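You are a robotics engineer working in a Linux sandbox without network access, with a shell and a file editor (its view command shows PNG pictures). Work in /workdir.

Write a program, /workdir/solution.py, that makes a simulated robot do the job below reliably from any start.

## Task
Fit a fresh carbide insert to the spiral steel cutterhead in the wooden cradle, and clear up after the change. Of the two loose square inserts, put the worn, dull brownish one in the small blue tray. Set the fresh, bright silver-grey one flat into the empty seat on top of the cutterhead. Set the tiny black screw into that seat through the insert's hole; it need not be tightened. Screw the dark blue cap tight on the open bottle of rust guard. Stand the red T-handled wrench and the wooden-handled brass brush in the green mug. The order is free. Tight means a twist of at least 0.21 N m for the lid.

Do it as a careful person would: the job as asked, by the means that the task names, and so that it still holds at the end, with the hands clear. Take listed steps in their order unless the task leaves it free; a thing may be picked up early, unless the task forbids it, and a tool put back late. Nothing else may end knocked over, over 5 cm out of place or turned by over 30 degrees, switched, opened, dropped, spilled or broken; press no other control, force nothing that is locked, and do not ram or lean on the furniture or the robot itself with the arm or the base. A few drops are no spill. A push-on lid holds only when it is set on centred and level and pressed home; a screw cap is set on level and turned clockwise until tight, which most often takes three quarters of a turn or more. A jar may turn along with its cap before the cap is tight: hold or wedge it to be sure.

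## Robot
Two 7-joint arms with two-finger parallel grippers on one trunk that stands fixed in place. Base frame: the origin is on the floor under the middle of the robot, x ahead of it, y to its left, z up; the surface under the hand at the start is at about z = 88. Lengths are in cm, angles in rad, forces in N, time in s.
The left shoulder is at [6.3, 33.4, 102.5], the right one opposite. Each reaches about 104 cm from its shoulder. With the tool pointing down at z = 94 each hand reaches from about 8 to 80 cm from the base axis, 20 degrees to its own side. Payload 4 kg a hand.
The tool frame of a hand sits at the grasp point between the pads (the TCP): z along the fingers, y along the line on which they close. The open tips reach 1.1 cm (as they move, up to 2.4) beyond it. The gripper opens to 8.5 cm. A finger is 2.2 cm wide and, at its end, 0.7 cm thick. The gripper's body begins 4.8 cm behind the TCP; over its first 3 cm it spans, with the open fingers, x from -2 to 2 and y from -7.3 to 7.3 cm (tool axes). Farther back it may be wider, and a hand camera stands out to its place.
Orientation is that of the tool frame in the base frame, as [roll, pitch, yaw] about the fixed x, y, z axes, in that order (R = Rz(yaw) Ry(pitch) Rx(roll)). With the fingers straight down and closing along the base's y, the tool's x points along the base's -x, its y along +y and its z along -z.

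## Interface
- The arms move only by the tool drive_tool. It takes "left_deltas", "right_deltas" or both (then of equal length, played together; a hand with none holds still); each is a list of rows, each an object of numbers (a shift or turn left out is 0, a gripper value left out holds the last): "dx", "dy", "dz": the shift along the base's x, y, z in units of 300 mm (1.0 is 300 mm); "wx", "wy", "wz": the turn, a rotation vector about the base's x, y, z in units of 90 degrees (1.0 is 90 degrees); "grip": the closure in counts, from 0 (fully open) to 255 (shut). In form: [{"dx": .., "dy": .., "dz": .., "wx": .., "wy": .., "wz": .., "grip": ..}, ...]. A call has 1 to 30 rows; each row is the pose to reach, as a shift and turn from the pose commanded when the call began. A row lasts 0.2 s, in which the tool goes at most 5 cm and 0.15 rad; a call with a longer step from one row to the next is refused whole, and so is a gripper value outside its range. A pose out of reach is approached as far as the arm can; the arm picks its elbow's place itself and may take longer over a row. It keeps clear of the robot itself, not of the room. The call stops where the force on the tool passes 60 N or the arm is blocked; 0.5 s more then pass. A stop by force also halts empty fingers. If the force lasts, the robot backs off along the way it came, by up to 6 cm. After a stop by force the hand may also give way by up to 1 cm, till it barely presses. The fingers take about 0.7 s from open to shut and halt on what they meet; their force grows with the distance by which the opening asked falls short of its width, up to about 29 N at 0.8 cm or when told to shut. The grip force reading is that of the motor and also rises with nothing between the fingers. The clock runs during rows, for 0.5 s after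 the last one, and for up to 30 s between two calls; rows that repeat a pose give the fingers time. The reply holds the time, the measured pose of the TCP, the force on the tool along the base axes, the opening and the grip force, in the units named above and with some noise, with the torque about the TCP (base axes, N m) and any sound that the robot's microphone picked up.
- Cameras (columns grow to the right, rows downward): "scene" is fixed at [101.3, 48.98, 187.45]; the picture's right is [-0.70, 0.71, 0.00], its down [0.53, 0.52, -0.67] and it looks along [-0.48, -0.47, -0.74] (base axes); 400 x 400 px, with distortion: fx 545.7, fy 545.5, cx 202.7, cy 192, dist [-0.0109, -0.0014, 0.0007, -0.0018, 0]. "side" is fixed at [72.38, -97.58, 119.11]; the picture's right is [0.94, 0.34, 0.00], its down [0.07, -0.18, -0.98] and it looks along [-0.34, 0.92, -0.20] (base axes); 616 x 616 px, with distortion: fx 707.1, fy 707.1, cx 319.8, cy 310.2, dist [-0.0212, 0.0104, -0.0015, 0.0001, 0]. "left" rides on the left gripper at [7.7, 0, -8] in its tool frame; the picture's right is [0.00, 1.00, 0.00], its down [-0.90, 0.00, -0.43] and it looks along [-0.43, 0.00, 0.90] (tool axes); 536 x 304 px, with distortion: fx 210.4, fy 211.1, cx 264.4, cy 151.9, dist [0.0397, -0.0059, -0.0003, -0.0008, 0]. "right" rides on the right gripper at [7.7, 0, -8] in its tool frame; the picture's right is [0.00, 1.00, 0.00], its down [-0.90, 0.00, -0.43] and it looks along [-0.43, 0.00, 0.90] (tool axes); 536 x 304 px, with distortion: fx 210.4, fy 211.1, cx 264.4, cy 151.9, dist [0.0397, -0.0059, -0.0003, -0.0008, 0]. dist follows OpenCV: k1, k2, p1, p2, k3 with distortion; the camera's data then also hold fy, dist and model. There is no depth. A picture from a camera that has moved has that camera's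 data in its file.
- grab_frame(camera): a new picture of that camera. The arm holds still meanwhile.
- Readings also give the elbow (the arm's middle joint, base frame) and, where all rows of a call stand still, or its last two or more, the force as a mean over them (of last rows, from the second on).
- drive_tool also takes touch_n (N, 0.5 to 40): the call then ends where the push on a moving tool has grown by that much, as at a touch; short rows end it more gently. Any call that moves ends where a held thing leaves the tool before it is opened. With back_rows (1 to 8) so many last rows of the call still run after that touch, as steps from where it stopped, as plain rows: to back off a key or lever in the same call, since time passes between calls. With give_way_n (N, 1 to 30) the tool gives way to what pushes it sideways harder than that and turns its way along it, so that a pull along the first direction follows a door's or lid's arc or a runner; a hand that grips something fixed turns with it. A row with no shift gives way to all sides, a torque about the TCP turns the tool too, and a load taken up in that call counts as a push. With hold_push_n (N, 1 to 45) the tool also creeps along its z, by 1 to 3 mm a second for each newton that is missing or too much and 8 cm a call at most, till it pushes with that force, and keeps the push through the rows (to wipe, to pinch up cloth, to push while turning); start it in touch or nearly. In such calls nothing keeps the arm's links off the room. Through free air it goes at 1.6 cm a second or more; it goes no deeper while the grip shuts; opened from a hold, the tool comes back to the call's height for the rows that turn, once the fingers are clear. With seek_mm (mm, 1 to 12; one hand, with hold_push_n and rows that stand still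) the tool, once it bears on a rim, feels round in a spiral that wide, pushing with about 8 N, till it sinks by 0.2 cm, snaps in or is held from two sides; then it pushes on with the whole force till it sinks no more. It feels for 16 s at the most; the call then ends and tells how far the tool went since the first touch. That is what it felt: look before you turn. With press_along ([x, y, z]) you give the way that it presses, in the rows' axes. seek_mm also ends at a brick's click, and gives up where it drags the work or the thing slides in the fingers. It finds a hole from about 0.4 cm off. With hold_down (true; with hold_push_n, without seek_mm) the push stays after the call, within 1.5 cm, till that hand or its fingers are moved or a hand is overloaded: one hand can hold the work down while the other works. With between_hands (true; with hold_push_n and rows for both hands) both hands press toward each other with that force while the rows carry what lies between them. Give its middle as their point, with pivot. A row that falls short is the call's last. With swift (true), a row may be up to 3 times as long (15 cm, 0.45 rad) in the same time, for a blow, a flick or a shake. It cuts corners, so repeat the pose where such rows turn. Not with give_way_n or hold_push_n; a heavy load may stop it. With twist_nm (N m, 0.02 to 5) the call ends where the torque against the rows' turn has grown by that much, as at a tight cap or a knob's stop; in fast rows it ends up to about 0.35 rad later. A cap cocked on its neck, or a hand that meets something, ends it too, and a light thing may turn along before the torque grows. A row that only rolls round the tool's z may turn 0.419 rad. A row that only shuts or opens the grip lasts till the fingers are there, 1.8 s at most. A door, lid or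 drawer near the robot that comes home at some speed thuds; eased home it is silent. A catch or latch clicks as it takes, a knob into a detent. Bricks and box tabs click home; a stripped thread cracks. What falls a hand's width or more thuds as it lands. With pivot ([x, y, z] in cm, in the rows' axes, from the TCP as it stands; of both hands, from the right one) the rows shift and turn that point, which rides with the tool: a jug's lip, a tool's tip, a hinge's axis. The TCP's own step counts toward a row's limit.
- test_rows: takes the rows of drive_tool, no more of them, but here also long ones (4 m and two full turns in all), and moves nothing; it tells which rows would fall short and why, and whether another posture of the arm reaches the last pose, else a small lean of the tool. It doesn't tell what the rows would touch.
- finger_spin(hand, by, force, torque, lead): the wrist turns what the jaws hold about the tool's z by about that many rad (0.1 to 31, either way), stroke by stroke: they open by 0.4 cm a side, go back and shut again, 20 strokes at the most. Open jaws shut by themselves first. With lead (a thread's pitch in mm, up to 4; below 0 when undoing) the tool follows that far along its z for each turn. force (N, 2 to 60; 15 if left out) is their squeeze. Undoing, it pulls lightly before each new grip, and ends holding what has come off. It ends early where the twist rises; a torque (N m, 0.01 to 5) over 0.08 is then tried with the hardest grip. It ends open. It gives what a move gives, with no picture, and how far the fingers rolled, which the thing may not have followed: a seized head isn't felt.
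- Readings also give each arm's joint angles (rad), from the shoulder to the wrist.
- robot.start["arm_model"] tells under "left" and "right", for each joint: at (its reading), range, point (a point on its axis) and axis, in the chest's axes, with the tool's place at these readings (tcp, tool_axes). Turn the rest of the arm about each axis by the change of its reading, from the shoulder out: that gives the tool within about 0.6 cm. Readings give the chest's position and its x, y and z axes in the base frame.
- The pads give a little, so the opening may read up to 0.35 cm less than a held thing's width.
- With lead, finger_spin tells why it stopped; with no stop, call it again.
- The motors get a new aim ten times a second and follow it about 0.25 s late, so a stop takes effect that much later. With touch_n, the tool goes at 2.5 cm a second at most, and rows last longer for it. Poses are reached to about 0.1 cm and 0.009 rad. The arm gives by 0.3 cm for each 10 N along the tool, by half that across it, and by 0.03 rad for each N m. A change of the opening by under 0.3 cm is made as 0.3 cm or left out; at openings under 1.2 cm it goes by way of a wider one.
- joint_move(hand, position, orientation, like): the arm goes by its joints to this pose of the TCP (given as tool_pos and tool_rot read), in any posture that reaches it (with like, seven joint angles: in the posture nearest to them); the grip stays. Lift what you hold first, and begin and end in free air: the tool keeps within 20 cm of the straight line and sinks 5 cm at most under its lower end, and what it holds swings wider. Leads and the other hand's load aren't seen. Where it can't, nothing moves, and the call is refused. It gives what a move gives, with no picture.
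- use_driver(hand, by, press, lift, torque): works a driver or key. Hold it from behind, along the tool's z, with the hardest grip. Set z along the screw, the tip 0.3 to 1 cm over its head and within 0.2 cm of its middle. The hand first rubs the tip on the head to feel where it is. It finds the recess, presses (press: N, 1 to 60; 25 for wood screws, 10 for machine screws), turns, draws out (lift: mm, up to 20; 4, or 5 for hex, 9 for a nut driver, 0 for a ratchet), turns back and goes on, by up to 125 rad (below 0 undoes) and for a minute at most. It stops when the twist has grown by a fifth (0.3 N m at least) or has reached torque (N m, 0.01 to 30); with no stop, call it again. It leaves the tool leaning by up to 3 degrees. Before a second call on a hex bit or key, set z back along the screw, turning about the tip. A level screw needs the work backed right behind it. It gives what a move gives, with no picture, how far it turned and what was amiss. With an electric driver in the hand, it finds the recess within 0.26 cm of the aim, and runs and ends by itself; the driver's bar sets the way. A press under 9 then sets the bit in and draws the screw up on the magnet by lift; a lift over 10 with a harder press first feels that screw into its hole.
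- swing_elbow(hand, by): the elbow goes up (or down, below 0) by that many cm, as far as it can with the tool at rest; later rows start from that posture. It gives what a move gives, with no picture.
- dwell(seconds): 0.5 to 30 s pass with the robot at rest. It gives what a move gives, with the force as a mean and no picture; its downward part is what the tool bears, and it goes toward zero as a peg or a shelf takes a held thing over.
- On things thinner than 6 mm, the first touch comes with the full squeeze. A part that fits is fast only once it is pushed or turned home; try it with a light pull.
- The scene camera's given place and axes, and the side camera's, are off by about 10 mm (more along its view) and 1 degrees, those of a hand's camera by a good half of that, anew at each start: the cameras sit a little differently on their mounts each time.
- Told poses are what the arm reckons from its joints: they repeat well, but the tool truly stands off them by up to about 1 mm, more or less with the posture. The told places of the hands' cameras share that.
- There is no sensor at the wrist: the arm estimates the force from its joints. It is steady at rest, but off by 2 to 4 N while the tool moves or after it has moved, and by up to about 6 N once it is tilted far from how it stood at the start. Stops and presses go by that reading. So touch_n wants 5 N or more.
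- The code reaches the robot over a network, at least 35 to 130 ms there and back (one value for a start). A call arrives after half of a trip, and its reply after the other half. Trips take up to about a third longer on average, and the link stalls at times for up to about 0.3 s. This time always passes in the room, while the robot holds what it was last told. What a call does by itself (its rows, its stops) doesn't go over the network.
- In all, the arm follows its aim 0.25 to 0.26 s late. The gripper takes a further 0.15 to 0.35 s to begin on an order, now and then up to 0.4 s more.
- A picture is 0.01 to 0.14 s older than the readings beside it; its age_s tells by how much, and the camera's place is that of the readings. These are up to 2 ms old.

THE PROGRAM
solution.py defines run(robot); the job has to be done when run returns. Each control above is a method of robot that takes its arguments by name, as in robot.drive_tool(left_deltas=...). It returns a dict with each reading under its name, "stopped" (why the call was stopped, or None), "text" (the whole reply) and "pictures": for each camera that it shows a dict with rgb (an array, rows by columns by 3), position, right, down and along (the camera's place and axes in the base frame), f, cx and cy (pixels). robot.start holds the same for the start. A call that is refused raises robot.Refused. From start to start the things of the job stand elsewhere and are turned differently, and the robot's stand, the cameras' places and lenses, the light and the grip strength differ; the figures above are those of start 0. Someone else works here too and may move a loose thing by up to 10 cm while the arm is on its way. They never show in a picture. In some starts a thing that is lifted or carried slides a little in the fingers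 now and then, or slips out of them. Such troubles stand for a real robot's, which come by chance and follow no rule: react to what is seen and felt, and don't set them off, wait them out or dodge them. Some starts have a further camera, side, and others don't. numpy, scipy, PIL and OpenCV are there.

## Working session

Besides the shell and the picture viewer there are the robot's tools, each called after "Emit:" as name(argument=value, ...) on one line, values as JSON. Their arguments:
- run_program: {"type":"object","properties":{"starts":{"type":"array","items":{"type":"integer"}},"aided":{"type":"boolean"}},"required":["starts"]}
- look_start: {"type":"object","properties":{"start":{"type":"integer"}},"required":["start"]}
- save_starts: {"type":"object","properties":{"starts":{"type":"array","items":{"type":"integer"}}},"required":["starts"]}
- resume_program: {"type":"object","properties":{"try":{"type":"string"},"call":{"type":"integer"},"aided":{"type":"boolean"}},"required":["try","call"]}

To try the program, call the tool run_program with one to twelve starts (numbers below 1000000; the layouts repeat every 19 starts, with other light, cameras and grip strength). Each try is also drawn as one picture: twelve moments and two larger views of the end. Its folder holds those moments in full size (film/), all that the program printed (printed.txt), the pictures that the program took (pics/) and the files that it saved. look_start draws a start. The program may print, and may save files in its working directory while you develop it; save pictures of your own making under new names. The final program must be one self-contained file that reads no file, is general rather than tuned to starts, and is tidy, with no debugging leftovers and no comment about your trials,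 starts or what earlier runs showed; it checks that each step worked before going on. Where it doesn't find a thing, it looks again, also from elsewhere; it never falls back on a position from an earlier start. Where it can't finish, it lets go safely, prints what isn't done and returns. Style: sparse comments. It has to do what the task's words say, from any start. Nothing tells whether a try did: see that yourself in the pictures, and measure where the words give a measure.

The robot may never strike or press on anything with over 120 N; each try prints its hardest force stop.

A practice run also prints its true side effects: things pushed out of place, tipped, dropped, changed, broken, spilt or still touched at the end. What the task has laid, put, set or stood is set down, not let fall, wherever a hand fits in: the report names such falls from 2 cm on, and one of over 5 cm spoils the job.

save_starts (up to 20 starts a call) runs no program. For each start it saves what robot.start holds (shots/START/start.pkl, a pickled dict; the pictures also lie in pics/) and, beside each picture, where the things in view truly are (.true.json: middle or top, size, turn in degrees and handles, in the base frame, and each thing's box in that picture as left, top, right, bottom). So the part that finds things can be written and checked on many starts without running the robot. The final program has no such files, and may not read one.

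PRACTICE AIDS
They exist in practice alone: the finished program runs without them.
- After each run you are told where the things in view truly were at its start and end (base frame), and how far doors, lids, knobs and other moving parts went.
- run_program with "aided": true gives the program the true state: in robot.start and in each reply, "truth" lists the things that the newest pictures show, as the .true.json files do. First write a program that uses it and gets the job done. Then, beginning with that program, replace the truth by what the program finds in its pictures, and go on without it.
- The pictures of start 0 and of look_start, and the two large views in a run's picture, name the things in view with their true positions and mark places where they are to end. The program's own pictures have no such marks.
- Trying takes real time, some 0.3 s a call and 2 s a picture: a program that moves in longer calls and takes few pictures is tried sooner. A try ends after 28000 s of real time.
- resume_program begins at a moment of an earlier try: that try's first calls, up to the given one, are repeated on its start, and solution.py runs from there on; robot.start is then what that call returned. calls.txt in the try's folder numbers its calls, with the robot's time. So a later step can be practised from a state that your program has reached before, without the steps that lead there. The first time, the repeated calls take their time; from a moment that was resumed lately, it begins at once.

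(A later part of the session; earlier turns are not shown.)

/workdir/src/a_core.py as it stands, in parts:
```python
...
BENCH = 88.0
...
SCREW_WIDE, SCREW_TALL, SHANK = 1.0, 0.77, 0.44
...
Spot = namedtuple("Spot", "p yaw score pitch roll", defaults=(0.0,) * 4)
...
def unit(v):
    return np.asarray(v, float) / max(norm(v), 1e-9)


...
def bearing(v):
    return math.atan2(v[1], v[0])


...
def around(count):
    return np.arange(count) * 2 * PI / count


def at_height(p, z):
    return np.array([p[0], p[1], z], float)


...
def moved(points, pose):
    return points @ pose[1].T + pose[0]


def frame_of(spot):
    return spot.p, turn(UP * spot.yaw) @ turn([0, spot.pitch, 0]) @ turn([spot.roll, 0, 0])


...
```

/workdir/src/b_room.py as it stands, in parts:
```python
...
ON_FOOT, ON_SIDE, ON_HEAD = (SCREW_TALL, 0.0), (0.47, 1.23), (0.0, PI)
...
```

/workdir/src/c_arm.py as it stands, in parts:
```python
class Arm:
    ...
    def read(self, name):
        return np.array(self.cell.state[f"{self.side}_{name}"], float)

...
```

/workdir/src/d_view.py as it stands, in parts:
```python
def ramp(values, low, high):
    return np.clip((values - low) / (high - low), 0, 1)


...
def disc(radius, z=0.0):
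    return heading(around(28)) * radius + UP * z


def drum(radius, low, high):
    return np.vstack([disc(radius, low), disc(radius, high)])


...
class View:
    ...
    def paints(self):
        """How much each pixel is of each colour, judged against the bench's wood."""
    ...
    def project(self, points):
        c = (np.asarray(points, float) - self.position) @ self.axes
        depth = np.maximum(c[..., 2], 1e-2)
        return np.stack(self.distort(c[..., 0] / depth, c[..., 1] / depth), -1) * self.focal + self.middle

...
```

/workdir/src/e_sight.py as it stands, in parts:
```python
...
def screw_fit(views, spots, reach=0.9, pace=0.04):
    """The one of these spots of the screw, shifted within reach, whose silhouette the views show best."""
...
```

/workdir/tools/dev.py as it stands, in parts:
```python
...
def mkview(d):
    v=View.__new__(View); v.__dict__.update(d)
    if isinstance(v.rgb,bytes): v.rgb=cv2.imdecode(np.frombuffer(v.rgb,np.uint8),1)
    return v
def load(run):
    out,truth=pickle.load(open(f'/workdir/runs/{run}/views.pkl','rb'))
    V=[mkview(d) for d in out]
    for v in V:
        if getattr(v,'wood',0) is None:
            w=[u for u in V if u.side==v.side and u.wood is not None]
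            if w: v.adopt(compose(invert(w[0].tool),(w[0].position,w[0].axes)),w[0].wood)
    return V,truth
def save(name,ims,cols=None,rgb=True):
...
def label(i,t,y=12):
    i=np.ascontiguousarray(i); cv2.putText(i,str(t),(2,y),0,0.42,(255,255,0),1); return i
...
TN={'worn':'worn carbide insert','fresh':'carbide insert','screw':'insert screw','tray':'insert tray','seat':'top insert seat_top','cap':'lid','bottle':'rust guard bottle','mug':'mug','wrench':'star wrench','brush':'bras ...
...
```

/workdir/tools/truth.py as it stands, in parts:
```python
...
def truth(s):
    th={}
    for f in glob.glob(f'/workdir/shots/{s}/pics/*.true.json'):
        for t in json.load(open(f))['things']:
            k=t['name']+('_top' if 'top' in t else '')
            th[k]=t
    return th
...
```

Emit:
run_program(starts=[1,2,3], aided=true)

```text
start 1: the program ran to its end; ended at 785 s after 439 calls; force stops 0; side effects: insert screw tipped; insert screw was dropped, not set down; picture: runs/043_start1/film.png
truly, at the start (base frame, cm): worn carbide insert middle [28.7, -27.8, 88.1], turned 154.0 degrees; insert tray middle [34.5, -3.0, 88.8], turned 115.0 degrees; carbide insert middle [29.6, -10.8, 88.1], turned 68.0 degrees; top insert seat top [52.9, 12.0, 95.2], turned -108.0 degrees; insert screw middle [28.8, 25.2, 88.4], turned -129.0 degrees; rust guard bottle middle [44.6, -24.7, 96.1], turned -12.0 degrees; star wrench middle [80.0, -13.2, 88.9], turned -78.0 degrees; mug top [38.2, 44.1, 88.7], turned 47.0 degrees; brass brush middle [61.1, 11.9, 88.9], turned -87.0 degrees; helical cutterhead middle [52.9, 13.0, 92.3], turned -90.0 degrees; cutterhead cradle middle [52.9, 12.0, 90.3], turned -90.0 degrees; lid middle [30.0, -20.0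, 88.8], turned -90.0 degrees; mug middle [39.4, 45.4, 92.7], turned 47.0 degrees; waterstone middle [52.4, 41.0, 89.8], turned -90.0 degrees; polishing block middle [53.4, -21.0, 89.6], turned -5.0 degrees; bench dog middle [68.4, 17.0, 89.1], turned -10.0 degrees
truly, at the end (base frame, cm): worn carbide insert middle [28.7, -27.8, 88.1], turned 154.0 degrees; insert tray middle [34.5, -3.0, 88.8], turned 115.0 degrees; carbide insert middle [53.0, 11.9, 95.4], turned 162.0 degrees; top insert seat top [52.9, 12.0, 95.2], turned -108.0 degrees; insert screw middle [29.0, 24.6, 88.4], turned -88.0 degrees; rust guard bottle middle [44.6, -24.7, 96.1], turned -12.0 degrees; star wrench middle [80.0, -13.2, 88.9], turned -78.0 degrees; mug top [38.2, 44.1, 88.7], turned 47.0 degrees; brass brush middle [61.1, 11.9, 88.9], turned -87.0 degrees; beech blank middle [32.4, -58.0, 90.0], turned -85.0 degrees; mug middle [39.4, 45.4, 92.7], turned 47.0 degrees; wax tin lid middle [45.4, -60.0, 91.6], turned -90.0 degrees; wax tin middle [45.4, -60.0, 89.9], turned -90.0 degrees; pine board middle [41.4, 79.0, 89.4], turned -90.0 degrees; sanding block middle [53.4, -50.0, 89.5], turned -5.0 degrees; wooden mallet middle [44.4, -76.0, 91.0], turned 2.0 degrees
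right arm: out of reach
the screw slipped out
the screw slipped out
the screw slipped out
the screw slipped out
no place to hand the screw on
the screw slipped out
the screw slipped out
the screw slipped out
all done

start 2: the program ran to its end; ended at 653 s after 367 calls; force stops 0; side effects: insert screw tipped; insert screw was dropped, not set down; picture: runs/043_start2/film.png
truly, at the start (base frame, cm): worn carbide insert middle [31.0, 19.6, 88.1], turned 140.0 degrees; insert tray middle [52.1, -3.2, 88.8], turned 179.0 degrees; carbide insert middle [39.9, -11.5, 88.1], turned 64.0 degrees; top insert seat top [52.9, 22.0, 95.2], turned -108.0 degrees; insert screw middle [50.4, 2.4, 88.4], turned 20.0 degrees; rust guard bottle middle [26.3, -17.6, 96.1], turned -30.0 degrees; star wrench middle [78.1, -0.1, 88.9], turned 164.0 degrees; mug top [32.8, 12.2, 88.7], turned -179.0 degrees; brass brush middle [61.1, 21.9, 88.9], turned -87.0 degrees; mug middle [31.0, 12.2, 92.7], turned -179.0 degrees; lid middle [30.0, -10.0, 88.8], turned -90.0 degrees; polishing block middle [53.4, -11.0, 89.6], turned -5.0 degrees; helical cutterhead middle [52.9, 23.0, 92.3], turned -90.0 degrees; walnut panel middle [55.9, -24.0, 88.9], turned -90.0 degrees; cutterhead cradle middle [52.9, 22.0, 90.3], turned -90.0 degrees; sanding block middle [53.4, -40.0, 89.5], turned -5.0 degrees
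truly, at the end (base frame, cm): worn carbide insert middle [31.0, 19.6, 88.1], turned 140.0 degrees; insert tray middle [46.8, -1.9, 88.8], turned 178.0 degrees; carbide insert middle [52.9, 22.0, 95.4], turned 72.0 degrees; top insert seat top [52.9, 22.0, 95.2], turned -108.0 degrees; insert screw middle [49.7, -2.2, 88.8], turned -19.0 degrees; rust guard bottle middle [26.3, -17.6, 96.1], turned -30.0 degrees; star wrench middle [78.1, -0.1, 88.9], turned 164.0 degrees; mug top [32.8, 12.2, 88.7], turned -179.0 degrees; brass brush middle [61.1, 21.9, 88.9], turned -87.0 degrees; beech blank middle [32.4, -48.0, 90.0], turned -85.0 degrees; wax tin lid middle [45.4, -50.0, 91.6], turned -90.0 degrees; wax tin middle [45.4, -50.0, 89.9], turned -90.0 degrees; wooden mallet middle [44.4, -66.0, 91.0], turned 2.0 degrees; waterstone middle [52.4, 51.0, 89.8], turned -90.0 degrees; beeswax puck middle [56.4, -52.0, 89.1], turned -90.0 degrees; sanding block middle [53.4, -40.0, 89.5], turned -5.0 degrees
the screw is nowhere to be seen
the screw is nowhere to be seen
the screw is nowhere to be seen
the screw is nowhere to be seen
all done

start 3: the program ran to its end; ended at 862 s after 503 calls; force stops 0; side effects: none; picture: runs/043_start3/film.png
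truly, at the start (base frame, cm): worn carbide insert middle [37.2, -33.9, 88.1], turned -165.0 degrees; insert tray middle [48.5, -15.0, 88.8], turned -1.0 degrees; carbide insert middle [46.1, -25.9, 88.1], turned 54.0 degrees; top insert seat top [52.9, 7.0, 95.2], turned -108.0 degrees; insert screw middle [44.0, 15.2, 88.4], turned 19.0 degrees; rust guard bottle middle [37.3, -47.3, 96.1], turned -96.0 degrees; star wrench middle [76.0, -16.7, 88.9], turned -111.0 degrees; mug top [34.3, 27.4, 88.7], turned -98.0 degrees; brass brush middle [61.1, 6.9, 88.9], turned -87.0 degrees; helical cutterhead middle [52.9, 8.0, 92.3], turned -90.0 degrees; lid middle [30.0, -25.0, 88.8], turned -90.0 degrees; polishing block middle [53.4, -26.0, 89.6], turned -5.0 degrees; cutterhead cradle middle [52.9, 7.0, 90.3], turned -90.0 degrees; mug middle [34.1, 25.6, 92.7], turned -98.0 degrees; walnut panel middle [55.9, -39.0, 88.9], turned -90.0 degrees; bench dog middle [68.4, 11.9, 89.1], turned -10.0 degrees
truly, at the end (base frame, cm): worn carbide insert middle [37.2, -33.9, 88.1], turned -165.0 degrees; insert tray middle [48.5, -15.0, 88.8], turned -1.0 degrees; carbide insert middle [52.9, 7.0, 95.4], turned 162.0 degrees; top insert seat top [52.9, 7.0, 95.2], turned -108.0 degrees; insert screw middle [52.9, 7.0, 95.5], turned 91.0 degrees; rust guard bottle middle [37.3, -47.3, 96.1], turned -96.0 degrees; star wrench middle [76.0, -16.7, 88.9], turned -111.0 degrees; mug top [34.3, 27.4, 88.7], turned -98.0 degrees; brass brush middle [61.1, 6.9, 88.9], turned -87.0 degrees; beech blank middle [32.4, -63.0, 90.0], turned -85.0 degrees; wax tin lid middle [45.4, -65.0, 91.6], turned -90.0 degrees; wax tin middle [45.4, -65.0, 89.9], turned -90.0 degrees; sanding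 block middle [53.4, -55.0, 89.5], turned -5.0 degrees; mug middle [34.1, 25.6, 92.7], turned -98.0 degrees; beeswax puck middle [56.4, -67.0, 89.1], turned -90.0 degrees; wooden mallet middle [44.4, -81.0, 91.0], turned 2.0 degrees
left arm: out of reach
left arm: out of reach
left arm: out of reach
left arm: out of reach
left arm: out of reach
left arm: out of reach
left arm: out of reach
left arm: out of reach
left arm: out of reach
left arm: out of reach
left arm: out of reach
left arm: out of reach
left arm: out of reach
left arm: out of reach
left arm: out of reach
left arm: out of reach
left arm: out of reach
all done
```

```bash
cd /workdir; for s in 1 2 3; do echo "## $s"; sed -n '/dropped/,$p' runs/043_start$s/log.txt | grep -E "dropped|inspect|plan|TROUBLE|relay|result|load|NONE|Error|^end" | sed "s/'centre': //; s/'foot_top_z'.*//; s/'//g" | cut -c1-130 ; done
```

```text
## 1
dropped {[29.3, 24.9, 88.4], yaw: -127.0, tilt: 0, 
  inspect [29.13 24.92 88.47] score 0.84 pitch 1.23 yaw 150.0 {[29.3, 24.9, 88.4], yaw: -127.0, tilt: 0, 
  plan screw right 0.13 False [29.3 24.8 90.6] yaw -30 lean 23 cpu 0.68
  load screw v37 share 0.85 [ 0.68 -0.05  1.97] pitch 86.61 err [ 0.24  0.03 -0.07] tilt 2 open 0.92 2.5
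dropped {[29.9, 24.5, 88.4], yaw: -103.0, tilt: 0, 
  inspect [29.67 24.52 88.47] score 0.85 pitch 1.23 yaw 150.0 {[29.9, 24.5, 88.4], yaw: -103.0, tilt: 0, 
  plan screw right 0.13 False [29.9 24.4 90.6] yaw -30 lean 23 cpu 0.73
  load screw v45 share 0.85 [0.69 0.03 1.98] pitch 86.61 err [ 0.29  0.09 -0.07] tilt 3 open 0.92 3.0
dropped {[29.0, 24.3, 88.4], yaw: -91.0, tilt: 180, 
  inspect [29.02 23.86 88.47] score 0.78 pitch 1.23 yaw 210.0 {[29.0, 24.3, 88.4], yaw: -91.0, tilt: 180, 
  plan screw right 0.15 False [28.8 24.  90.6] yaw 30 lean 23 cpu 0.69
  load screw v53 share 0.57 [-0.65  0.    1.94] pitch 47.56 err [ 0.8   0.15 -2.84] tilt 180 open 0.67 0.1
  TROUBLE in take the screw slipped out
  inspect [29.36 24.05 88.47] score 0.79 pitch 1.23 yaw 30.0 {[29.0, 24.3, 88.4], yaw: -91.0, tilt: 180, 
  plan screw left 0.34 True [30.2 25.  90.3] yaw -150 lean 50 cpu 0.77
  load screw v60 share 0.75 [-0.33 -0.23  2.57] pitch 20.63 err [ 1.55 -0.19 -1.84] tilt 180 open 0.76 0.1
  TROUBLE in take the screw slipped out
  inspect [29.04 24.05 88.47] score 0.75 pitch 1.23 yaw 240.0 {[29.0, 24.3, 88.4], yaw: -91.0, tilt: 180, 
  plan screw right 0.15 False [28.9 23.9 90.6] yaw 60 lean 23 cpu 0.81
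  load screw v67 share 0.38 [-0.67 -0.    1.98] pitch 47.56 err [ 0.63  0.14 -2.83] tilt 180 open 0.8 0.0
  TROUBLE in take the screw slipped out
  inspect [29.36 24.05 88.47] score 0.8 pitch 1.23 yaw 30.0 {[29.0, 24.3, 88.4], yaw: -91.0, tilt: 180, 
  plan screw left 0.34 True [30.2 25.  90.3] yaw -150 lean 50 cpu 0.75
  load screw v74 share 0.75 [-0.35 -0.16  2.54] pitch 20.63 err [ 1.54 -0.19 -1.91] tilt 180 open 0.71 0.0
  TROUBLE in take the screw slipped out
  inspect [28.98 24.33 88.  ] score 0.76 pitch 3.14 yaw 0.0 {[29.0, 24.3, 88.4], yaw: -91.0, tilt: 180, 
  plan screw right 1.05 True [29.5 23.1 90.4] yaw -68 lean 26 cpu 0.76
  load screw v81 share 0.0 [0.3  0.   2.83] pitch 25.78 err [-0.08  0.02 -2.79] tilt 180 open 0.0 30.4
  TROUBLE in relay_spot no place to hand the screw on
  inspect [29.34 24.29 88.47] score 0.79 pitch 1.23 yaw 30.0 {[29.0, 24.6, 88.4], yaw: -88.0, tilt: 180, 
  plan screw left 0.33 True [30.2 25.3 90.3] yaw -150 lean 50 cpu 0.72
  load screw v86 share 0.76 [-0.31 -0.14  2.56] pitch 20.63 err [ 1.57 -0.15 -1.81] tilt 180 open 0.71 0.0
  TROUBLE in take the screw slipped out
  inspect [28.97 24.32 88.47] score 0.77 pitch 1.23 yaw 240.0 {[29.0, 24.6, 88.4], yaw: -88.0, tilt: 180, 
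  plan screw right 0.15 False [28.9 24.2 90.6] yaw 60 lean 23 cpu 0.7
  load screw v93 share 0.42 [-0.65 -0.    1.92] pitch 47.56 err [ 0.69  0.16 -2.92] tilt 180 open 0.76 0.0
  TROUBLE in take the screw slipped out
  inspect [29.31 24.35 88.47] score 0.79 pitch 1.23 yaw 30.0 {[29.0, 24.6, 88.4], yaw: -88.0, tilt: 180, 
  plan screw left 0.33 True [30.2 25.3 90.3] yaw -150 lean 50 cpu 0.72
  load screw v100 share 0.75 [-0.34 -0.14  2.58] pitch 20.63 err [ 1.5  -0.15 -1.74] tilt 180 open 0.84 0.1
  TROUBLE in take the screw slipped out
end # 439 t 785.4 cpu 40.69 views 103
## 2
## 3
dropped {[43.5, 15.1, 88.4], yaw: 17.0, tilt: 0, 
  inspect [43.48 15.11 88.77] score 0.84 pitch 0.0 yaw 0.0 {[43.5, 15.1, 88.4], yaw: 17.0, tilt: 0, 
  plan screw left 1.55 True [43.6 15.1 90.4] yaw 0 lean 0 cpu 1.11
  load screw v37 share 0.87 [-0.04 -0.04  1.9 ] pitch 0.0 err [ 0.   -0.07 -0.03] tilt 1 open 0.96 1.4
  inspect [43.56 15.07 88.77] score 0.83 pitch 0.0 yaw 0.0 {[43.5, 15.1, 88.4], yaw: 18.0, tilt: 0, 
  plan screw left 1.55 True [43.6 15.  90.4] yaw 0 lean 0 cpu 1.1
  load screw v42 share 0.86 [ 0.   -0.04  1.94] pitch 0.0 err [ 0.03 -0.04  0.04] tilt 1 open 0.96 2.2
  inspect [43.6  15.11 88.77] score 0.83 pitch 0.0 yaw 0.0 {[43.6, 15.1, 88.4], yaw: 18.0, tilt: 0, 
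  plan screw left 1.55 True [43.6 15.1 90.4] yaw 0 lean 0 cpu 0.97
  load screw v47 share 0.86 [-0.04 -0.04  1.93] pitch 0.0 err [-0.   -0.05  0.04] tilt 0 open 0.96 2.5
  inspect [43.64 15.11 88.77] score 0.84 pitch 0.0 yaw 0.0 {[43.6, 15.1, 88.4], yaw: 17.0, tilt: 0, 
  plan screw left 1.55 True [43.6 15.1 90.4] yaw 0 lean 0 cpu 1.04
  load screw v52 share 0.86 [-0.08 -0.04  1.92] pitch 0.0 err [-0.01  0.01 -0.02] tilt 0 open 0.96 2.1
  inspect [43.64 14.99 88.77] score 0.83 pitch 0.0 yaw 0.0 {[43.7, 15.0, 88.4], yaw: 17.0, tilt: 0, 
  plan screw left 1.55 True [43.6 15.  90.4] yaw 0 lean 0 cpu 1.08
  load screw v57 share 0.86 [ 0.04 -0.04  1.9 ] pitch 0.0 err [ 0.02 -0.03  0.03] tilt 1 open 0.96 2.2
  inspect [43.6  14.99 88.77] score 0.83 pitch 0.0 yaw 0.0 {[43.6, 15.0, 88.4], yaw: 17.0, tilt: 0, 
  plan screw left 1.55 True [43.6 14.9 90.4] yaw 0 lean 0 cpu 0.99
  load screw v62 share 0.86 [ 0.   -0.04  1.89] pitch -0.0 err [-0.02 -0.07  0.04] tilt 0 open 0.96 2.1
  inspect [43.64 14.95 88.77] score 0.84 pitch 0.0 yaw 0.0 {[43.6, 15.0, 88.4], yaw: 18.0, tilt: 0, 
  plan screw left 1.55 True [43.6 14.9 90.4] yaw 0 lean 0 cpu 0.99
  load screw v67 share 0.87 [-0.12 -0.04  1.98] pitch 0.0 err [-0.04 -0.04  0.05] tilt 1 open 0.96 1.7
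  inspect [43.68 14.91 88.77] score 0.84 pitch 0.0 yaw 0.0 {[43.7, 14.9, 88.4], yaw: 18.0, tilt: 0, 
  plan screw left 1.55 True [43.7 14.9 90.4] yaw 0 lean 0 cpu 1.0
  load screw v72 share 0.86 [-0.08 -0.04  1.93] pitch -0.0 err [ 0.05 -0.04  0.04] tilt 0 open 0.96 1.9
  inspect [43.68 14.87 88.77] score 0.84 pitch 0.0 yaw 0.0 {[43.7, 14.9, 88.4], yaw: 18.0, tilt: 0, 
  plan screw left 1.55 True [43.6 14.9 90.4] yaw 0 lean 0 cpu 0.94
  load screw v77 share 0.86 [-0.   -0.04  1.93] pitch 0.0 err [-0.03  0.   -0.  ] tilt 0 open 0.96 2.1
  inspect [43.6  14.87 88.77] score 0.84 pitch 0.0 yaw 0.0 {[43.6, 14.9, 88.4], yaw: 18.0, tilt: 0, 
  plan screw left 1.55 True [43.6 14.9 90.4] yaw 0 lean 0 cpu 0.91
  load screw v82 share 0.86 [-0.08 -0.04  1.91] pitch 0.0 err [-0.06 -0.08  0.01] tilt 0 open 0.96 2.4
  inspect [43.64 14.83 88.77] score 0.83 pitch 0.0 yaw 0.0 {[43.6, 14.8, 88.4], yaw: 18.0, tilt: 0, 
  plan screw left 1.55 True [43.7 14.8 90.4] yaw 0 lean 0 cpu 0.92
  load screw v87 share 0.86 [-0.04 -0.04  1.88] pitch 0.0 err [-0.04 -0.07 -0.02] tilt 1 open 0.96 2.2
  inspect [43.72 14.83 88.77] score 0.84 pitch 0.0 yaw 0.0 {[43.7, 14.8, 88.4], yaw: 18.0, tilt: 0, 
  plan screw left 1.55 True [43.7 14.8 90.4] yaw 0 lean 0 cpu 0.95
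  load screw v92 share 0.85 [ 0.   -0.04  1.87] pitch 0.0 err [ 0.03  0.   -0.05] tilt 1 open 0.96 1.7
  inspect [43.72 14.75 88.77] score 0.84 pitch 0.0 yaw 0.0 {[43.7, 14.8, 88.4], yaw: 19.0, tilt: 0, 
  plan screw left 1.55 True [43.8 14.7 90.4] yaw 0 lean 0 cpu 0.94
  load screw v97 share 0.86 [ 0.   -0.04  1.88] pitch -0.0 err [-0.02 -0.03 -0.07] tilt 0 open 0.96 1.8
  inspect [43.76 14.71 88.77] score 0.83 pitch 0.0 yaw 0.0 {[43.7, 14.7, 88.4], yaw: 19.0, tilt: 0, 
  plan screw left 1.55 True [43.8 14.7 90.4] yaw 0 lean 0 cpu 0.91
  load screw v102 share 0.86 [-0.04 -0.04  1.89] pitch -0.0 err [-0.01  0.02 -0.02] tilt 0 open 0.96 2.0
  inspect [43.76 14.75 88.77] score 0.84 pitch 0.0 yaw 0.0 {[43.7, 14.7, 88.4], yaw: 20.0, tilt: 0, 
  plan screw left 1.55 True [43.8 14.7 90.4] yaw 0 lean 0 cpu 0.92
  load screw v107 share 0.86 [-0.04 -0.04  1.91] pitch 0.0 err [-0.05 -0.09  0.02] tilt 2 open 0.96 2.5
  inspect [43.76 14.71 88.77] score 0.84 pitch 0.0 yaw 0.0 {[43.7, 14.7, 88.4], yaw: 20.0, tilt: 0, 
  plan screw left 1.55 True [43.7 14.7 90.4] yaw 0 lean 0 cpu 0.93
  load screw v112 share 0.86 [ 0.   -0.04  1.82] pitch 0.0 err [-0.02 -0.06 -0.05] tilt 0 open 0.92 2.3
  inspect [43.64 14.71 88.77] score 0.84 pitch 0.0 yaw 0.0 {[43.6, 14.7, 88.4], yaw: 20.0, tilt: 0, 
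  plan screw left 1.55 True [43.7 14.7 90.4] yaw 0 lean 0 cpu 1.04
  load screw v117 share 0.86 [-0.08 -0.04  1.87] pitch 0.0 err [-0.04  0.02  0.  ] tilt 0 open 0.96 2.5
  load screw v119 share 0.87 [-0.08 -0.04  1.87] pitch 0.0 err [-0.05 -0.04  0.02] tilt 0 open 0.96 1.9
   result screw {[52.9, 7.0, 95.5], yaw: 91.0, tilt: 0, 
end # 503 t 862.0 cpu 42.53 views 122
```

```bash
cd /workdir/tools; cat > t25.py <<'E'
from dev import *
ims=[];data=[]
for run in ['041_start20','041_start26','041_start27','042_start26','042_start27','042_start42','043_start1','043_start3']:
    V,T=load(run); I=[v for v in V if v.tag.startswith('inspect')]
    for a,b in zip(I[::2],I[1::2]):
        t=b.truth[TN['screw']]
        if a.truth[TN['screw']]['centre']!=t['centre']: continue
        if run=='043_start3' and a.index>40: continue
        data.append((run,a,b,t))
pickle.dump([(r,{k:x for k,x in a.__dict__.items() if k not in('paints','free')},{k:x for k,x in b.__dict__.items() if k not in('paints','free')},t) for r,a,b,t in data],open('screws.pkl','wb'))
for run,a,b,t in data:
    if run in('043_start1','042_start26','043_start3'):
      for v in (a,b):
        u=v.project(np.array(t['centre'])).astype(int); el=math.degrees(math.asin(unit(v.position-t['centre'])[2]))
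        ims.append(label(cv2.resize(v.rgb[u[1]-16:u[1]+16,u[0]-16:u[0]+16],None,fx=5,fy=5,interpolation=cv2.INTER_CUBIC)[::-1,::-1],f"{run[4:]} t{t['tilt']} e{el:.0f}"))
save('a',ims,8); print(len(data))
E
python t25.py
```

```text
45
```

View /workdir/view/a.png

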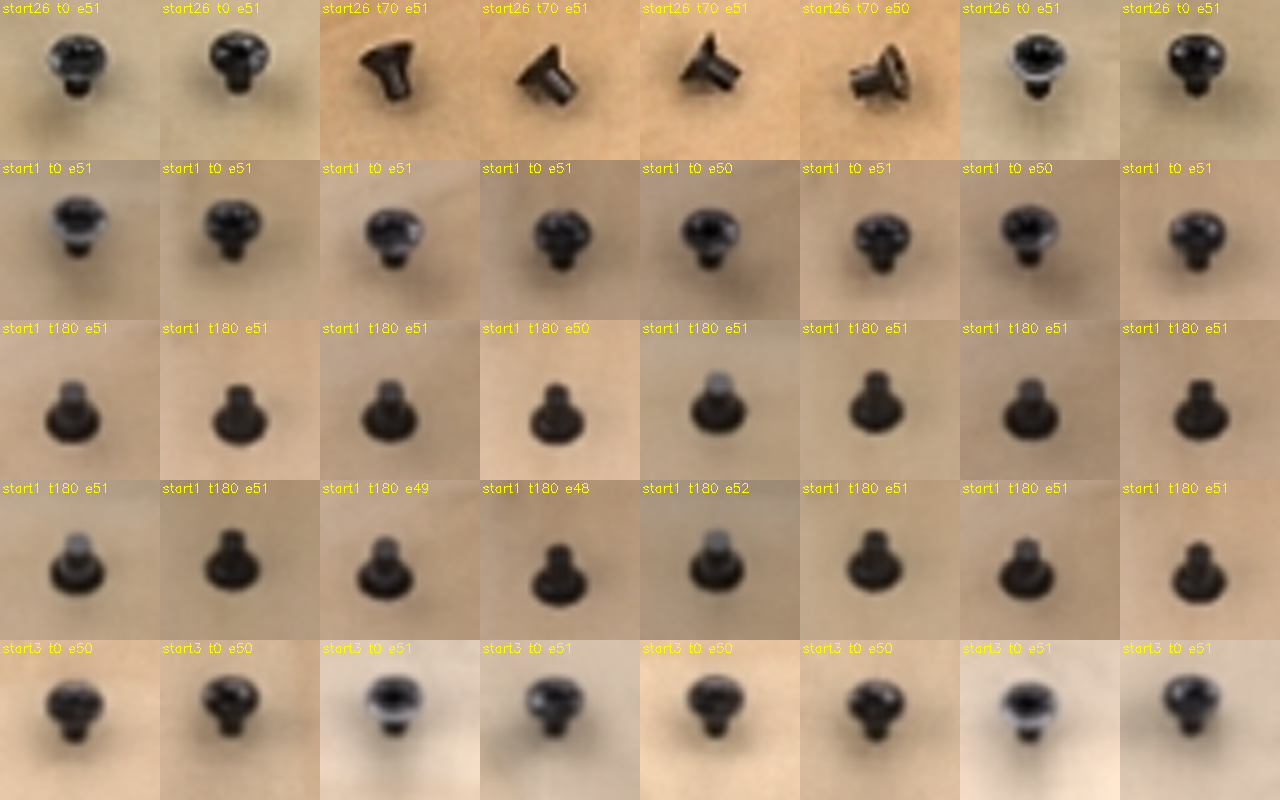

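```bash
cd /workdir/tools; cat > t26.py <<'E'
from dev import *
D=[(r,mkview(a),mkview(b),t) for r,a,b,t in pickle.load(open('screws.pkl','rb'))]
for r,a,b,t in D:
    p=np.array(t['centre'])
    if r=='041_start26' and a.index==20: continue
    rests=[(ON_FOOT,0.0),(ON_HEAD,0.0),*product([ON_SIDE],around(48))]
    S=[Spot(at_height(p,BENCH+h),y,pitch=pi) for (h,pi),y in rests]
    per=np.array([[screw_fit([v],[s]).score for v in (a,b)] for s in S]); m=per.mean(1)
    k=m.argmax(); d=screw_fit([a],[S[k]]).p-screw_fit([b],[S[k]]).p
    j=[screw_fit([a,b],x).score for x in (S[:1],S[1:2],S[2:])]
    print(r,a.index,t['tilt'],'per',np.round([m[0],m[1],m[2:].max()],2),'joint',np.round(j,2),'gap',np.round(d[:2],2), 'BAD' if min(k,2)!={0:0,180:1}.get(round(t['tilt']/10)*10,2) else '')
E
python t26.py
```

```text
041_start20 20 0 per [0.8  0.8  0.81] joint [0.83 0.65 0.8 ] gap [-0.28 -0.24] BAD
041_start26 26 0 per [0.84 0.83 0.85] joint [0.87 0.75 0.85] gap [-0.04  0.16] BAD
041_start26 31 0 per [0.86 0.88 0.83] joint [0.89 0.77 0.83] gap [-0.2 -0.4] BAD
041_start26 36 0 per [0.85 0.88 0.83] joint [0.88 0.8  0.85] gap [-0.2  -0.32] BAD
041_start26 41 0 per [0.85 0.88 0.83] joint [0.88 0.8  0.84] gap [-0.2  -0.32] BAD
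041_start26 46 0 per [0.85 0.88 0.83] joint [0.88 0.78 0.83] gap [-0.24 -0.36] BAD
041_start27 20 0 per [0.89 0.87 0.88] joint [0.91 0.84 0.9 ] gap [0.   0.04] 
041_start27 28 70 per [0.76 0.79 0.84] joint [0.7  0.8  0.88] gap [ 0.   -0.04] 
041_start27 33 70 per [0.78 0.8  0.85] joint [0.71 0.82 0.88] gap [0.08 0.  ] 
041_start27 38 70 per [0.78 0.8  0.86] joint [0.73 0.81 0.89] gap [-0.04  0.  ] 
041_start27 43 70 per [0.77 0.8  0.85] joint [0.71 0.81 0.88] gap [ 0.   -0.04] 
041_start27 48 70 per [0.77 0.8  0.85] joint [0.72 0.82 0.88] gap [-0.04 -0.04] 
042_start26 20 0 per [0.86 0.85 0.86] joint [0.89 0.69 0.83] gap [-0.12 -0.28] BAD
042_start26 28 70 per [0.68 0.72 0.81] joint [0.7  0.73 0.84] gap [-0.04  0.08] 
042_start26 33 70 per [0.58 0.61 0.72] joint [0.53 0.62 0.74] gap [-0.08  0.12] 
042_start26 38 0 per [0.8  0.81 0.82] joint [0.83 0.71 0.82] gap [-0.08 -0.2 ] BAD
042_start27 20 0 per [0.89 0.87 0.88] joint [0.91 0.85 0.9 ] gap [-0.04 -0.04] 
042_start27 28 70 per [0.73 0.75 0.84] joint [0.75 0.76 0.89] gap [0.   0.04] 
042_start27 33 71 per [0.72 0.74 0.83] joint [0.73 0.74 0.87] gap [-0.04  0.  ] 
042_start27 40 70 per [0.76 0.79 0.84] joint [0.73 0.79 0.87] gap [-0.08  0.  ] 
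042_start27 47 71 per [0.73 0.76 0.83] joint [0.73 0.77 0.87] gap [0.04 0.  ] 
042_start27 54 70 per [0.75 0.78 0.84] joint [0.71 0.79 0.88] gap [0. 0.] 
042_start27 59 0 per [0.9  0.88 0.89] joint [0.92 0.79 0.9 ] gap [-0.08  0.  ] 
042_start42 20 0 per [0.85 0.84 0.86] joint [0.88 0.72 0.86] gap [ 0.16 -0.08] BAD
042_start42 23 0 per [0.82 0.82 0.83] joint [0.85 0.68 0.83] gap [-0.16 -0.16] BAD
042_start42 31 70 per [0.62 0.65 0.77] joint [0.61 0.67 0.81] gap [0.04 0.08] 
042_start42 36 70 per [0.7  0.73 0.8 ] joint [0.66 0.74 0.84] gap [0.   0.04] 
042_start42 41 0 per [0.85 0.84 0.85] joint [0.88 0.77 0.87] gap [0.04 0.04] 
043_start1 20 0 per [0.78 0.79 0.8 ] joint [0.8  0.67 0.8 ] gap [-0.24 -0.16] BAD
043_start1 25 0 per [0.81 0.81 0.82] joint [0.82 0.77 0.85] gap [-0.08  0.04] BAD
043_start1 33 0 per [0.81 0.81 0.81] joint [0.82 0.78 0.84] gap [ 0.08 -0.12] BAD
043_start1 41 0 per [0.8  0.8  0.82] joint [0.82 0.76 0.85] gap [-0.04 -0.08] BAD
043_start1 49 180 per [0.7  0.74 0.77] joint [0.6  0.76 0.78] gap [0.08 0.12] BAD
043_start1 56 180 per [0.69 0.74 0.77] joint [0.6  0.77 0.78] gap [0.16 0.08] BAD
043_start1 63 180 per [0.67 0.72 0.77] joint [0.55 0.75 0.76] gap [0.28 0.24] BAD
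043_start1 70 180 per [0.7  0.75 0.78] joint [0.63 0.78 0.8 ] gap [0.08 0.04] BAD
043_start1 77 180 per [0.68 0.73 0.77] joint [0.54 0.75 0.75] gap [0.32 0.28] BAD
043_start1 82 180 per [0.69 0.75 0.78] joint [0.6  0.77 0.79] gap [0.12 0.08] BAD
043_start1 89 180 per [0.68 0.73 0.78] joint [0.57 0.76 0.77] gap [0.2  0.28] BAD
043_start1 96 180 per [0.7  0.75 0.78] joint [0.62 0.78 0.79] gap [0.12 0.08] BAD
043_start3 20 0 per [0.81 0.81 0.83] joint [0.84 0.7  0.83] gap [ 0.16 -0.12] BAD
043_start3 25 0 per [0.81 0.81 0.83] joint [0.84 0.74 0.85] gap [0.   0.16] BAD
043_start3 33 0 per [0.81 0.81 0.82] joint [0.84 0.7  0.83] gap [ 0.12 -0.12] BAD
043_start3 38 0 per [0.81 0.81 0.82] joint [0.83 0.69 0.82] gap [-0.2   0.16] BAD
```

```bash
cd /workdir/tools; cat > t27.py <<'E'
from dev import *
D=[(r,mkview(a),mkview(b),t) for r,a,b,t in pickle.load(open('screws.pkl','rb'))]
ims=[]
for i in (1,7,13,14,21,29,33,35,41,43):
    r,a,b,t=D[i]; p=np.array(t['centre'])
    rests=[(ON_FOOT,0.0)] if t['tilt']<10 else [(ON_HEAD,0.0)] if t['tilt']>150 else list(product([ON_SIDE],around(48)))
    s=screw_fit([a,b],[Spot(at_height(p,BENCH+h),y,pitch=pi) for (h,pi),y in rests])
    for v in (a,b):
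        s1=screw_fit([v],[s]); u=v.project(p).astype(int)
        for img in (v.rgb,np.dstack([v.paints['soot']*255]*3).astype(np.uint8)):
            im=cv2.resize(img[u[1]-12:u[1]+12,u[0]-12:u[0]+12],None,fx=8,fy=8,interpolation=cv2.INTER_CUBIC)
            for c in (np.vstack([drum(SCREW_WIDE / 2, -0.06, 0), disc(SHANK / 2, -0.34)]), drum(SHANK / 2, -SCREW_TALL, 0)):
                q=(v.project(moved(c,frame_of(s1)))-u+12.5)*8-0.5
                cv2.polylines(im,[cv2.convexHull(np.round(q).astype(np.int32))],True,(255,0,0),1)
            ims.append(label(im[::-1,::-1],f"{r[4:]} t{t['tilt']} {s1.score:.2f}"))
save('a',ims,8)
E
python t27.py
```

```text
(no output)
```

View /workdir/view/a.png

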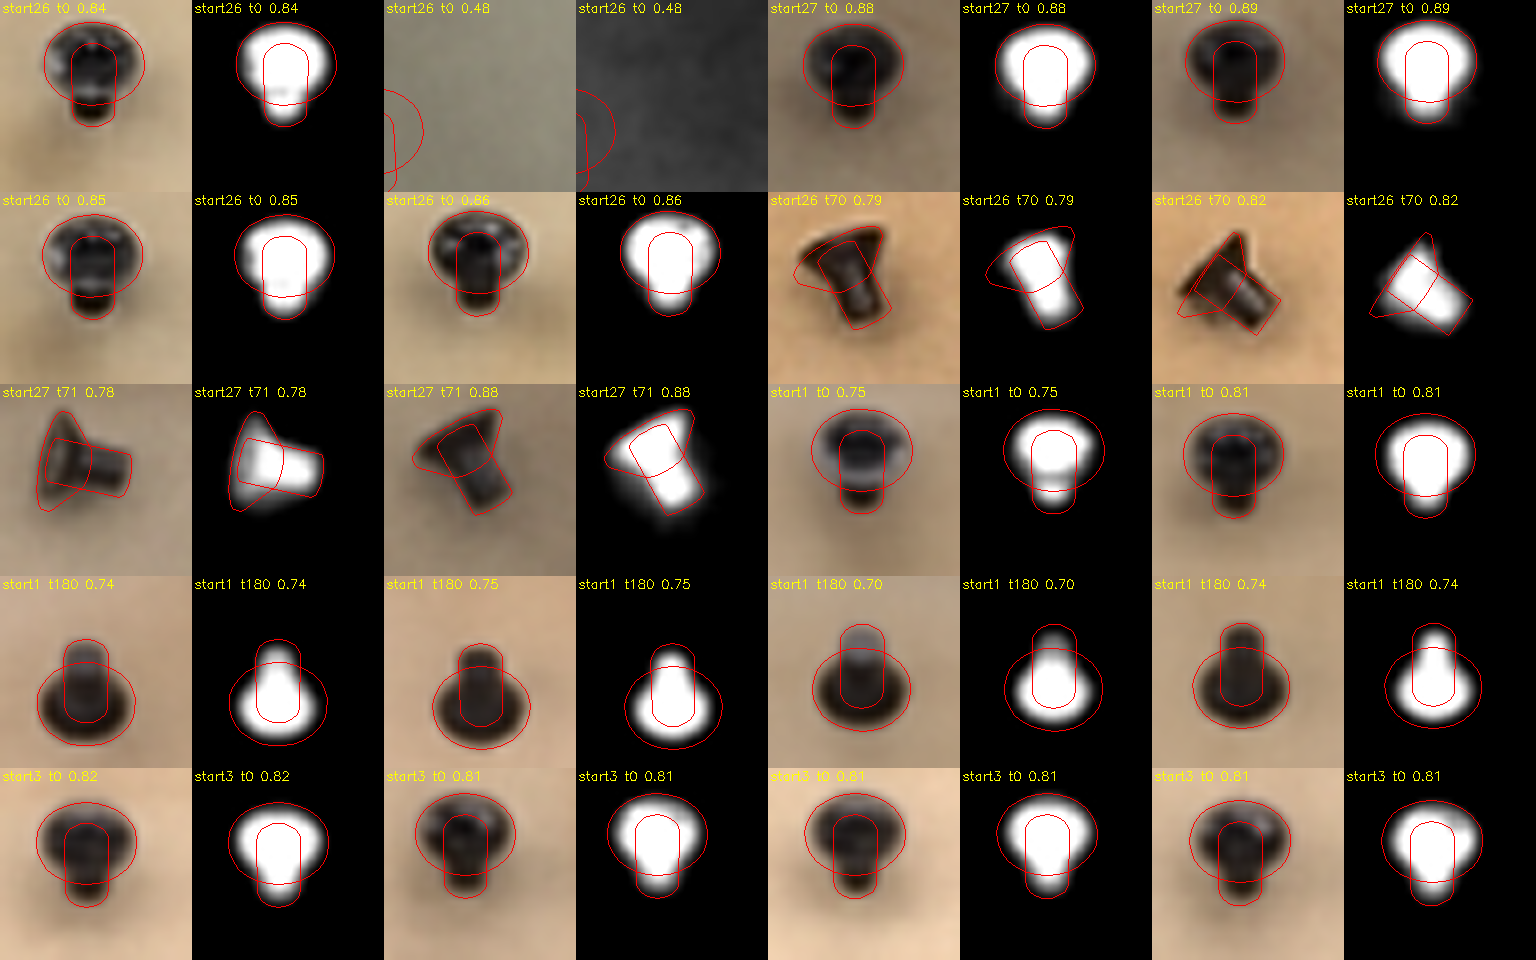

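```bash
cd /workdir/tools; cat > t28.py <<'E'
from dev import *
D=[(r,mkview(a),mkview(b),t) for r,a,b,t in pickle.load(open('screws.pkl','rb'))]
D=[d for d in D if not(d[0]=='041_start26' and d[1].index==20)]
def soot(v,k,lo,hi,size,gam=1):
    c=(v.rgb.astype(np.float32)/255)**gam; W=c[...,0]-k*c[...,2]
    g=cv2.morphologyEx(cv2.GaussianBlur(W,(0,0),1.5),cv2.MORPH_CLOSE,cv2.getStructuringElement(cv2.MORPH_ELLIPSE,(size,size)))
    return ramp(1-W/np.maximum(g,0.02),lo,hi).astype(np.float32)
for par in eval(sys.argv[1]):
    M={0:[],1:[],2:[]};Sc=[]
    for r,a,b,t in D[::2]:
        p=np.array(t['centre'])
        for v in (a,b): v.paints['soot']=soot(v,*par)
        rests=[(ON_FOOT,0.0),(ON_HEAD,0.0),*product([ON_SIDE],around(24))]
        S=[Spot(at_height(p,BENCH+h),y,pitch=pi) for (h,pi),y in rests]
        j=[screw_fit([a,b],x).score for x in (S[:1],S[1:2],S[2:])]
        k={0:0,180:1}.get(round(t['tilt']/10)*10,2); M[k].append(j[k]-max(j[:k]+j[k+1:])); Sc.append(j[k])
    print(par,[np.round([min(m),np.mean(m)],3).tolist() for m in M.values()],np.round([min(Sc),np.mean(Sc)],2))
E
python t28.py "[(0.5,0.15,0.75,31),(0.5,0.1,0.6,31),(0.5,0.2,0.55,31),(0.0,0.1,0.6,31),(0.7,0.1,0.7,31),(0.5,0.1,0.6,19),(0.5,0.3,0.8,31,2.2),(0.5,0.25,0.45,31)]"
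```

```text
(0.5, 0.15, 0.75, 31) [[-0.028, 0.029], [0.041, 0.045], [0.056, 0.08]] [0.88 0.91]
(0.5, 0.1, 0.6, 31) [[-0.028, 0.039], [0.064, 0.068], [0.007, 0.041]] [0.9  0.93]
(0.5, 0.2, 0.55, 31) [[-0.031, 0.043], [0.06, 0.063], [0.032, 0.065]] [0.9  0.93]
(0.0, 0.1, 0.6, 31) [[-0.032, 0.032], [0.062, 0.067], [0.001, 0.041]] [0.89 0.93]
(0.7, 0.1, 0.7, 31) [[-0.025, 0.039], [0.054, 0.057], [0.032, 0.057]] [0.9  0.93]
(0.5, 0.1, 0.6, 19) [[-0.03, 0.039], [0.062, 0.066], [0.029, 0.064]] [0.9  0.93]
(0.5, 0.3, 0.8, 31, 2.2) [[-0.034, 0.04], [0.073, 0.076], [-0.013, 0.026]] [0.89 0.94]
(0.5, 0.25, 0.45, 31) [[-0.033, 0.049], [0.066, 0.069], [0.023, 0.058]] [0.89 0.93]
```

```bash
cd /workdir/tools; cat > t29.py <<'E'
exec(open('t28.py').read().split('for par in')[0])
for par in eval(sys.argv[1]):
    M={0:[],1:[],2:[]};J={0:[],1:[],2:[]};Sc=[]
    for r,a,b,t in D:
        p=np.array(t['centre'])
        for v in (a,b): v.paints['soot']=soot(v,*par)
        rests=[(ON_FOOT,0.0),(ON_HEAD,0.0),*product([ON_SIDE],around(24))]
        S=[Spot(at_height(p,BENCH+h),y,pitch=pi) for (h,pi),y in rests]
        per=np.array([[screw_fit([v],[s]).score for v in (a,b)] for s in S]).mean(1)
        jo=np.array([screw_fit([a,b],[s]).score for s in S])
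        k={0:0,180:1}.get(round(t['tilt']/10)*10,2)
        for m,X in ((per,M),(jo,J)):
            j=[m[0],m[1],m[2:].max()]; X[k].append(j[k]-max(j[:k]+j[k+1:]))
        if min(J[k][-1],M[k][-1])<0.015: print('  ',r,a.index,k,np.round([per[0],per[1],per[2:].max(),jo[0],jo[1],jo[2:].max()],3))
    print(par,*[[np.round([min(m),np.mean(m)],3).tolist() for m in X.values()] for X in (M,J)])
E
python t29.py "[(0.5,0.25,0.5,25),(0.7,0.25,0.55,25)]"
```

```text
   041_start20 20 0 [0.905 0.87  0.895 0.932 0.739 0.877]
   041_start26 26 0 [0.898 0.858 0.888 0.924 0.776 0.886]
   041_start26 31 0 [0.906 0.92  0.853 0.936 0.779 0.83 ]
   041_start26 36 0 [0.906 0.921 0.849 0.935 0.811 0.844]
   041_start26 41 0 [0.907 0.919 0.853 0.934 0.811 0.848]
   041_start26 46 0 [0.906 0.919 0.85  0.936 0.786 0.83 ]
   042_start26 38 0 [0.896 0.859 0.881 0.924 0.77  0.872]
   042_start27 20 0 [0.922 0.885 0.907 0.948 0.865 0.921]
   042_start27 59 0 [0.913 0.873 0.902 0.941 0.787 0.894]
   042_start42 23 0 [0.901 0.866 0.894 0.928 0.732 0.876]
   043_start1 20 0 [0.896 0.866 0.887 0.917 0.756 0.889]
   043_start1 25 0 [0.907 0.876 0.904 0.906 0.84  0.925]
   043_start1 33 0 [0.91  0.874 0.902 0.899 0.857 0.929]
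   043_start1 41 0 [0.906 0.87  0.897 0.911 0.84  0.922]
   043_start3 20 0 [0.914 0.873 0.903 0.934 0.765 0.902]
   043_start3 25 0 [0.902 0.868 0.894 0.929 0.798 0.901]
   043_start3 33 0 [0.913 0.873 0.901 0.936 0.76  0.898]
   043_start3 38 0 [0.892 0.858 0.882 0.918 0.738 0.876]
(0.5, 0.25, 0.5, 25) [[-0.015, 0.007], [0.038, 0.049], [0.029, 0.061]] [[-0.03, 0.044], [0.058, 0.061], [0.041, 0.083]]
   041_start20 20 0 [0.905 0.873 0.896 0.933 0.734 0.875]
   041_start26 26 0 [0.907 0.87  0.898 0.934 0.782 0.895]
   041_start26 31 0 [0.905 0.921 0.853 0.935 0.777 0.829]
   041_start26 36 0 [0.906 0.921 0.851 0.935 0.81  0.845]
   041_start26 41 0 [0.908 0.92  0.853 0.935 0.808 0.847]
   041_start26 46 0 [0.906 0.92  0.851 0.937 0.785 0.829]
   042_start26 38 0 [0.906 0.87  0.893 0.934 0.772 0.881]
   042_start27 20 0 [0.918 0.886 0.905 0.944 0.864 0.92 ]
   042_start27 59 0 [0.912 0.875 0.903 0.94  0.786 0.895]
   042_start42 23 0 [0.906 0.874 0.899 0.934 0.729 0.877]
   042_start42 41 0 [0.917 0.877 0.902 0.943 0.809 0.914]
   043_start1 20 0 [0.9   0.873 0.892 0.922 0.752 0.89 ]
   043_start1 25 0 [0.909 0.879 0.905 0.909 0.84  0.926]
   043_start1 33 0 [0.911 0.876 0.902 0.901 0.858 0.928]
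   043_start1 41 0 [0.907 0.875 0.899 0.914 0.842 0.924]
   043_start3 20 0 [0.909 0.874 0.899 0.93  0.758 0.898]
   043_start3 25 0 [0.904 0.873 0.897 0.932 0.797 0.903]
   043_start3 33 0 [0.907 0.872 0.898 0.933 0.754 0.893]
   043_start3 38 0 [0.898 0.867 0.889 0.924 0.735 0.879]
(0.7, 0.25, 0.55, 25) [[-0.015, 0.006], [0.037, 0.046], [0.042, 0.066]] [[-0.027, 0.045], [0.051, 0.056], [0.058, 0.089]]
```

```bash
cd /workdir/tools; cat > t30.py <<'E'
exec(open('t28.py').read().split('for par in')[0])
for r,a,b,t in D:
    p=np.array(t['centre'])
    print(r[4:],a.index,t['tilt'],a.side,[round(math.degrees(bearing(v.position-p))) for v in (a,b)],end=' | ')
E
python t30.py; grep calibrated ../runs/043_start1/log.txt
```

```text
start20 20 0 left [-1, -91] | start26 26 0 left [0, 60] | start26 31 0 left [60, -121] | start26 36 0 left [60, -119] | start26 41 0 left [60, -118] | start26 46 0 left [60, -120] | start27 20 0 right [30, 59] | start27 28 70 right [-1, 58] | start27 33 70 right [-2, 59] | start27 38 70 right [-2, 58] | start27 43 70 right [-2, 58] | start27 48 70 right [-2, 59] | start26 20 0 left [30, -60] | start26 28 70 right [-30, -60] | start26 33 70 right [147, -57] | start26 38 0 left [0, -59] | start27 20 0 right [30, 59] | start27 28 70 right [-1, 59] | start27 33 71 left [28, 88] | start27 40 70 right [-2, 59] | start27 47 71 right [-1, 60] | start27 54 70 right [-1, 59] | start27 59 0 right [-1, 59] | start42 20 0 right [180, -91] | start42 23 0 left [0, -89] | start42 31 70 left [1, -89] | start42 36 70 right [-31, -92] | start42 41 0 right [-30, -90] | start1 20 0 left [0, -90] | start1 25 0 right [-29, -89] | start1 33 0 right [-30, -89] | start1 41 0 right [-31, -89] | start1 49 180 right [-30, -89] | start1 56 180 right [-31, -89] | start1 63 180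 left [0, -91] | start1 70 180 right [-31, -89] | start1 77 180 left [-1, -91] | start1 82 180 right [-32, -89] | start1 89 180 left [0, -92] | start1 96 180 right [-31, -90] | start3 20 0 right [180, -91] | start3 25 0 left [1, 60] | start3 33 0 right [180, -91] | start3 38 0 left [0, 89] |   calibrated left 0.98 wood [5.18 0.28 0.02]
  calibrated right 1.0 wood [5.19 0.28 0.  ]
```

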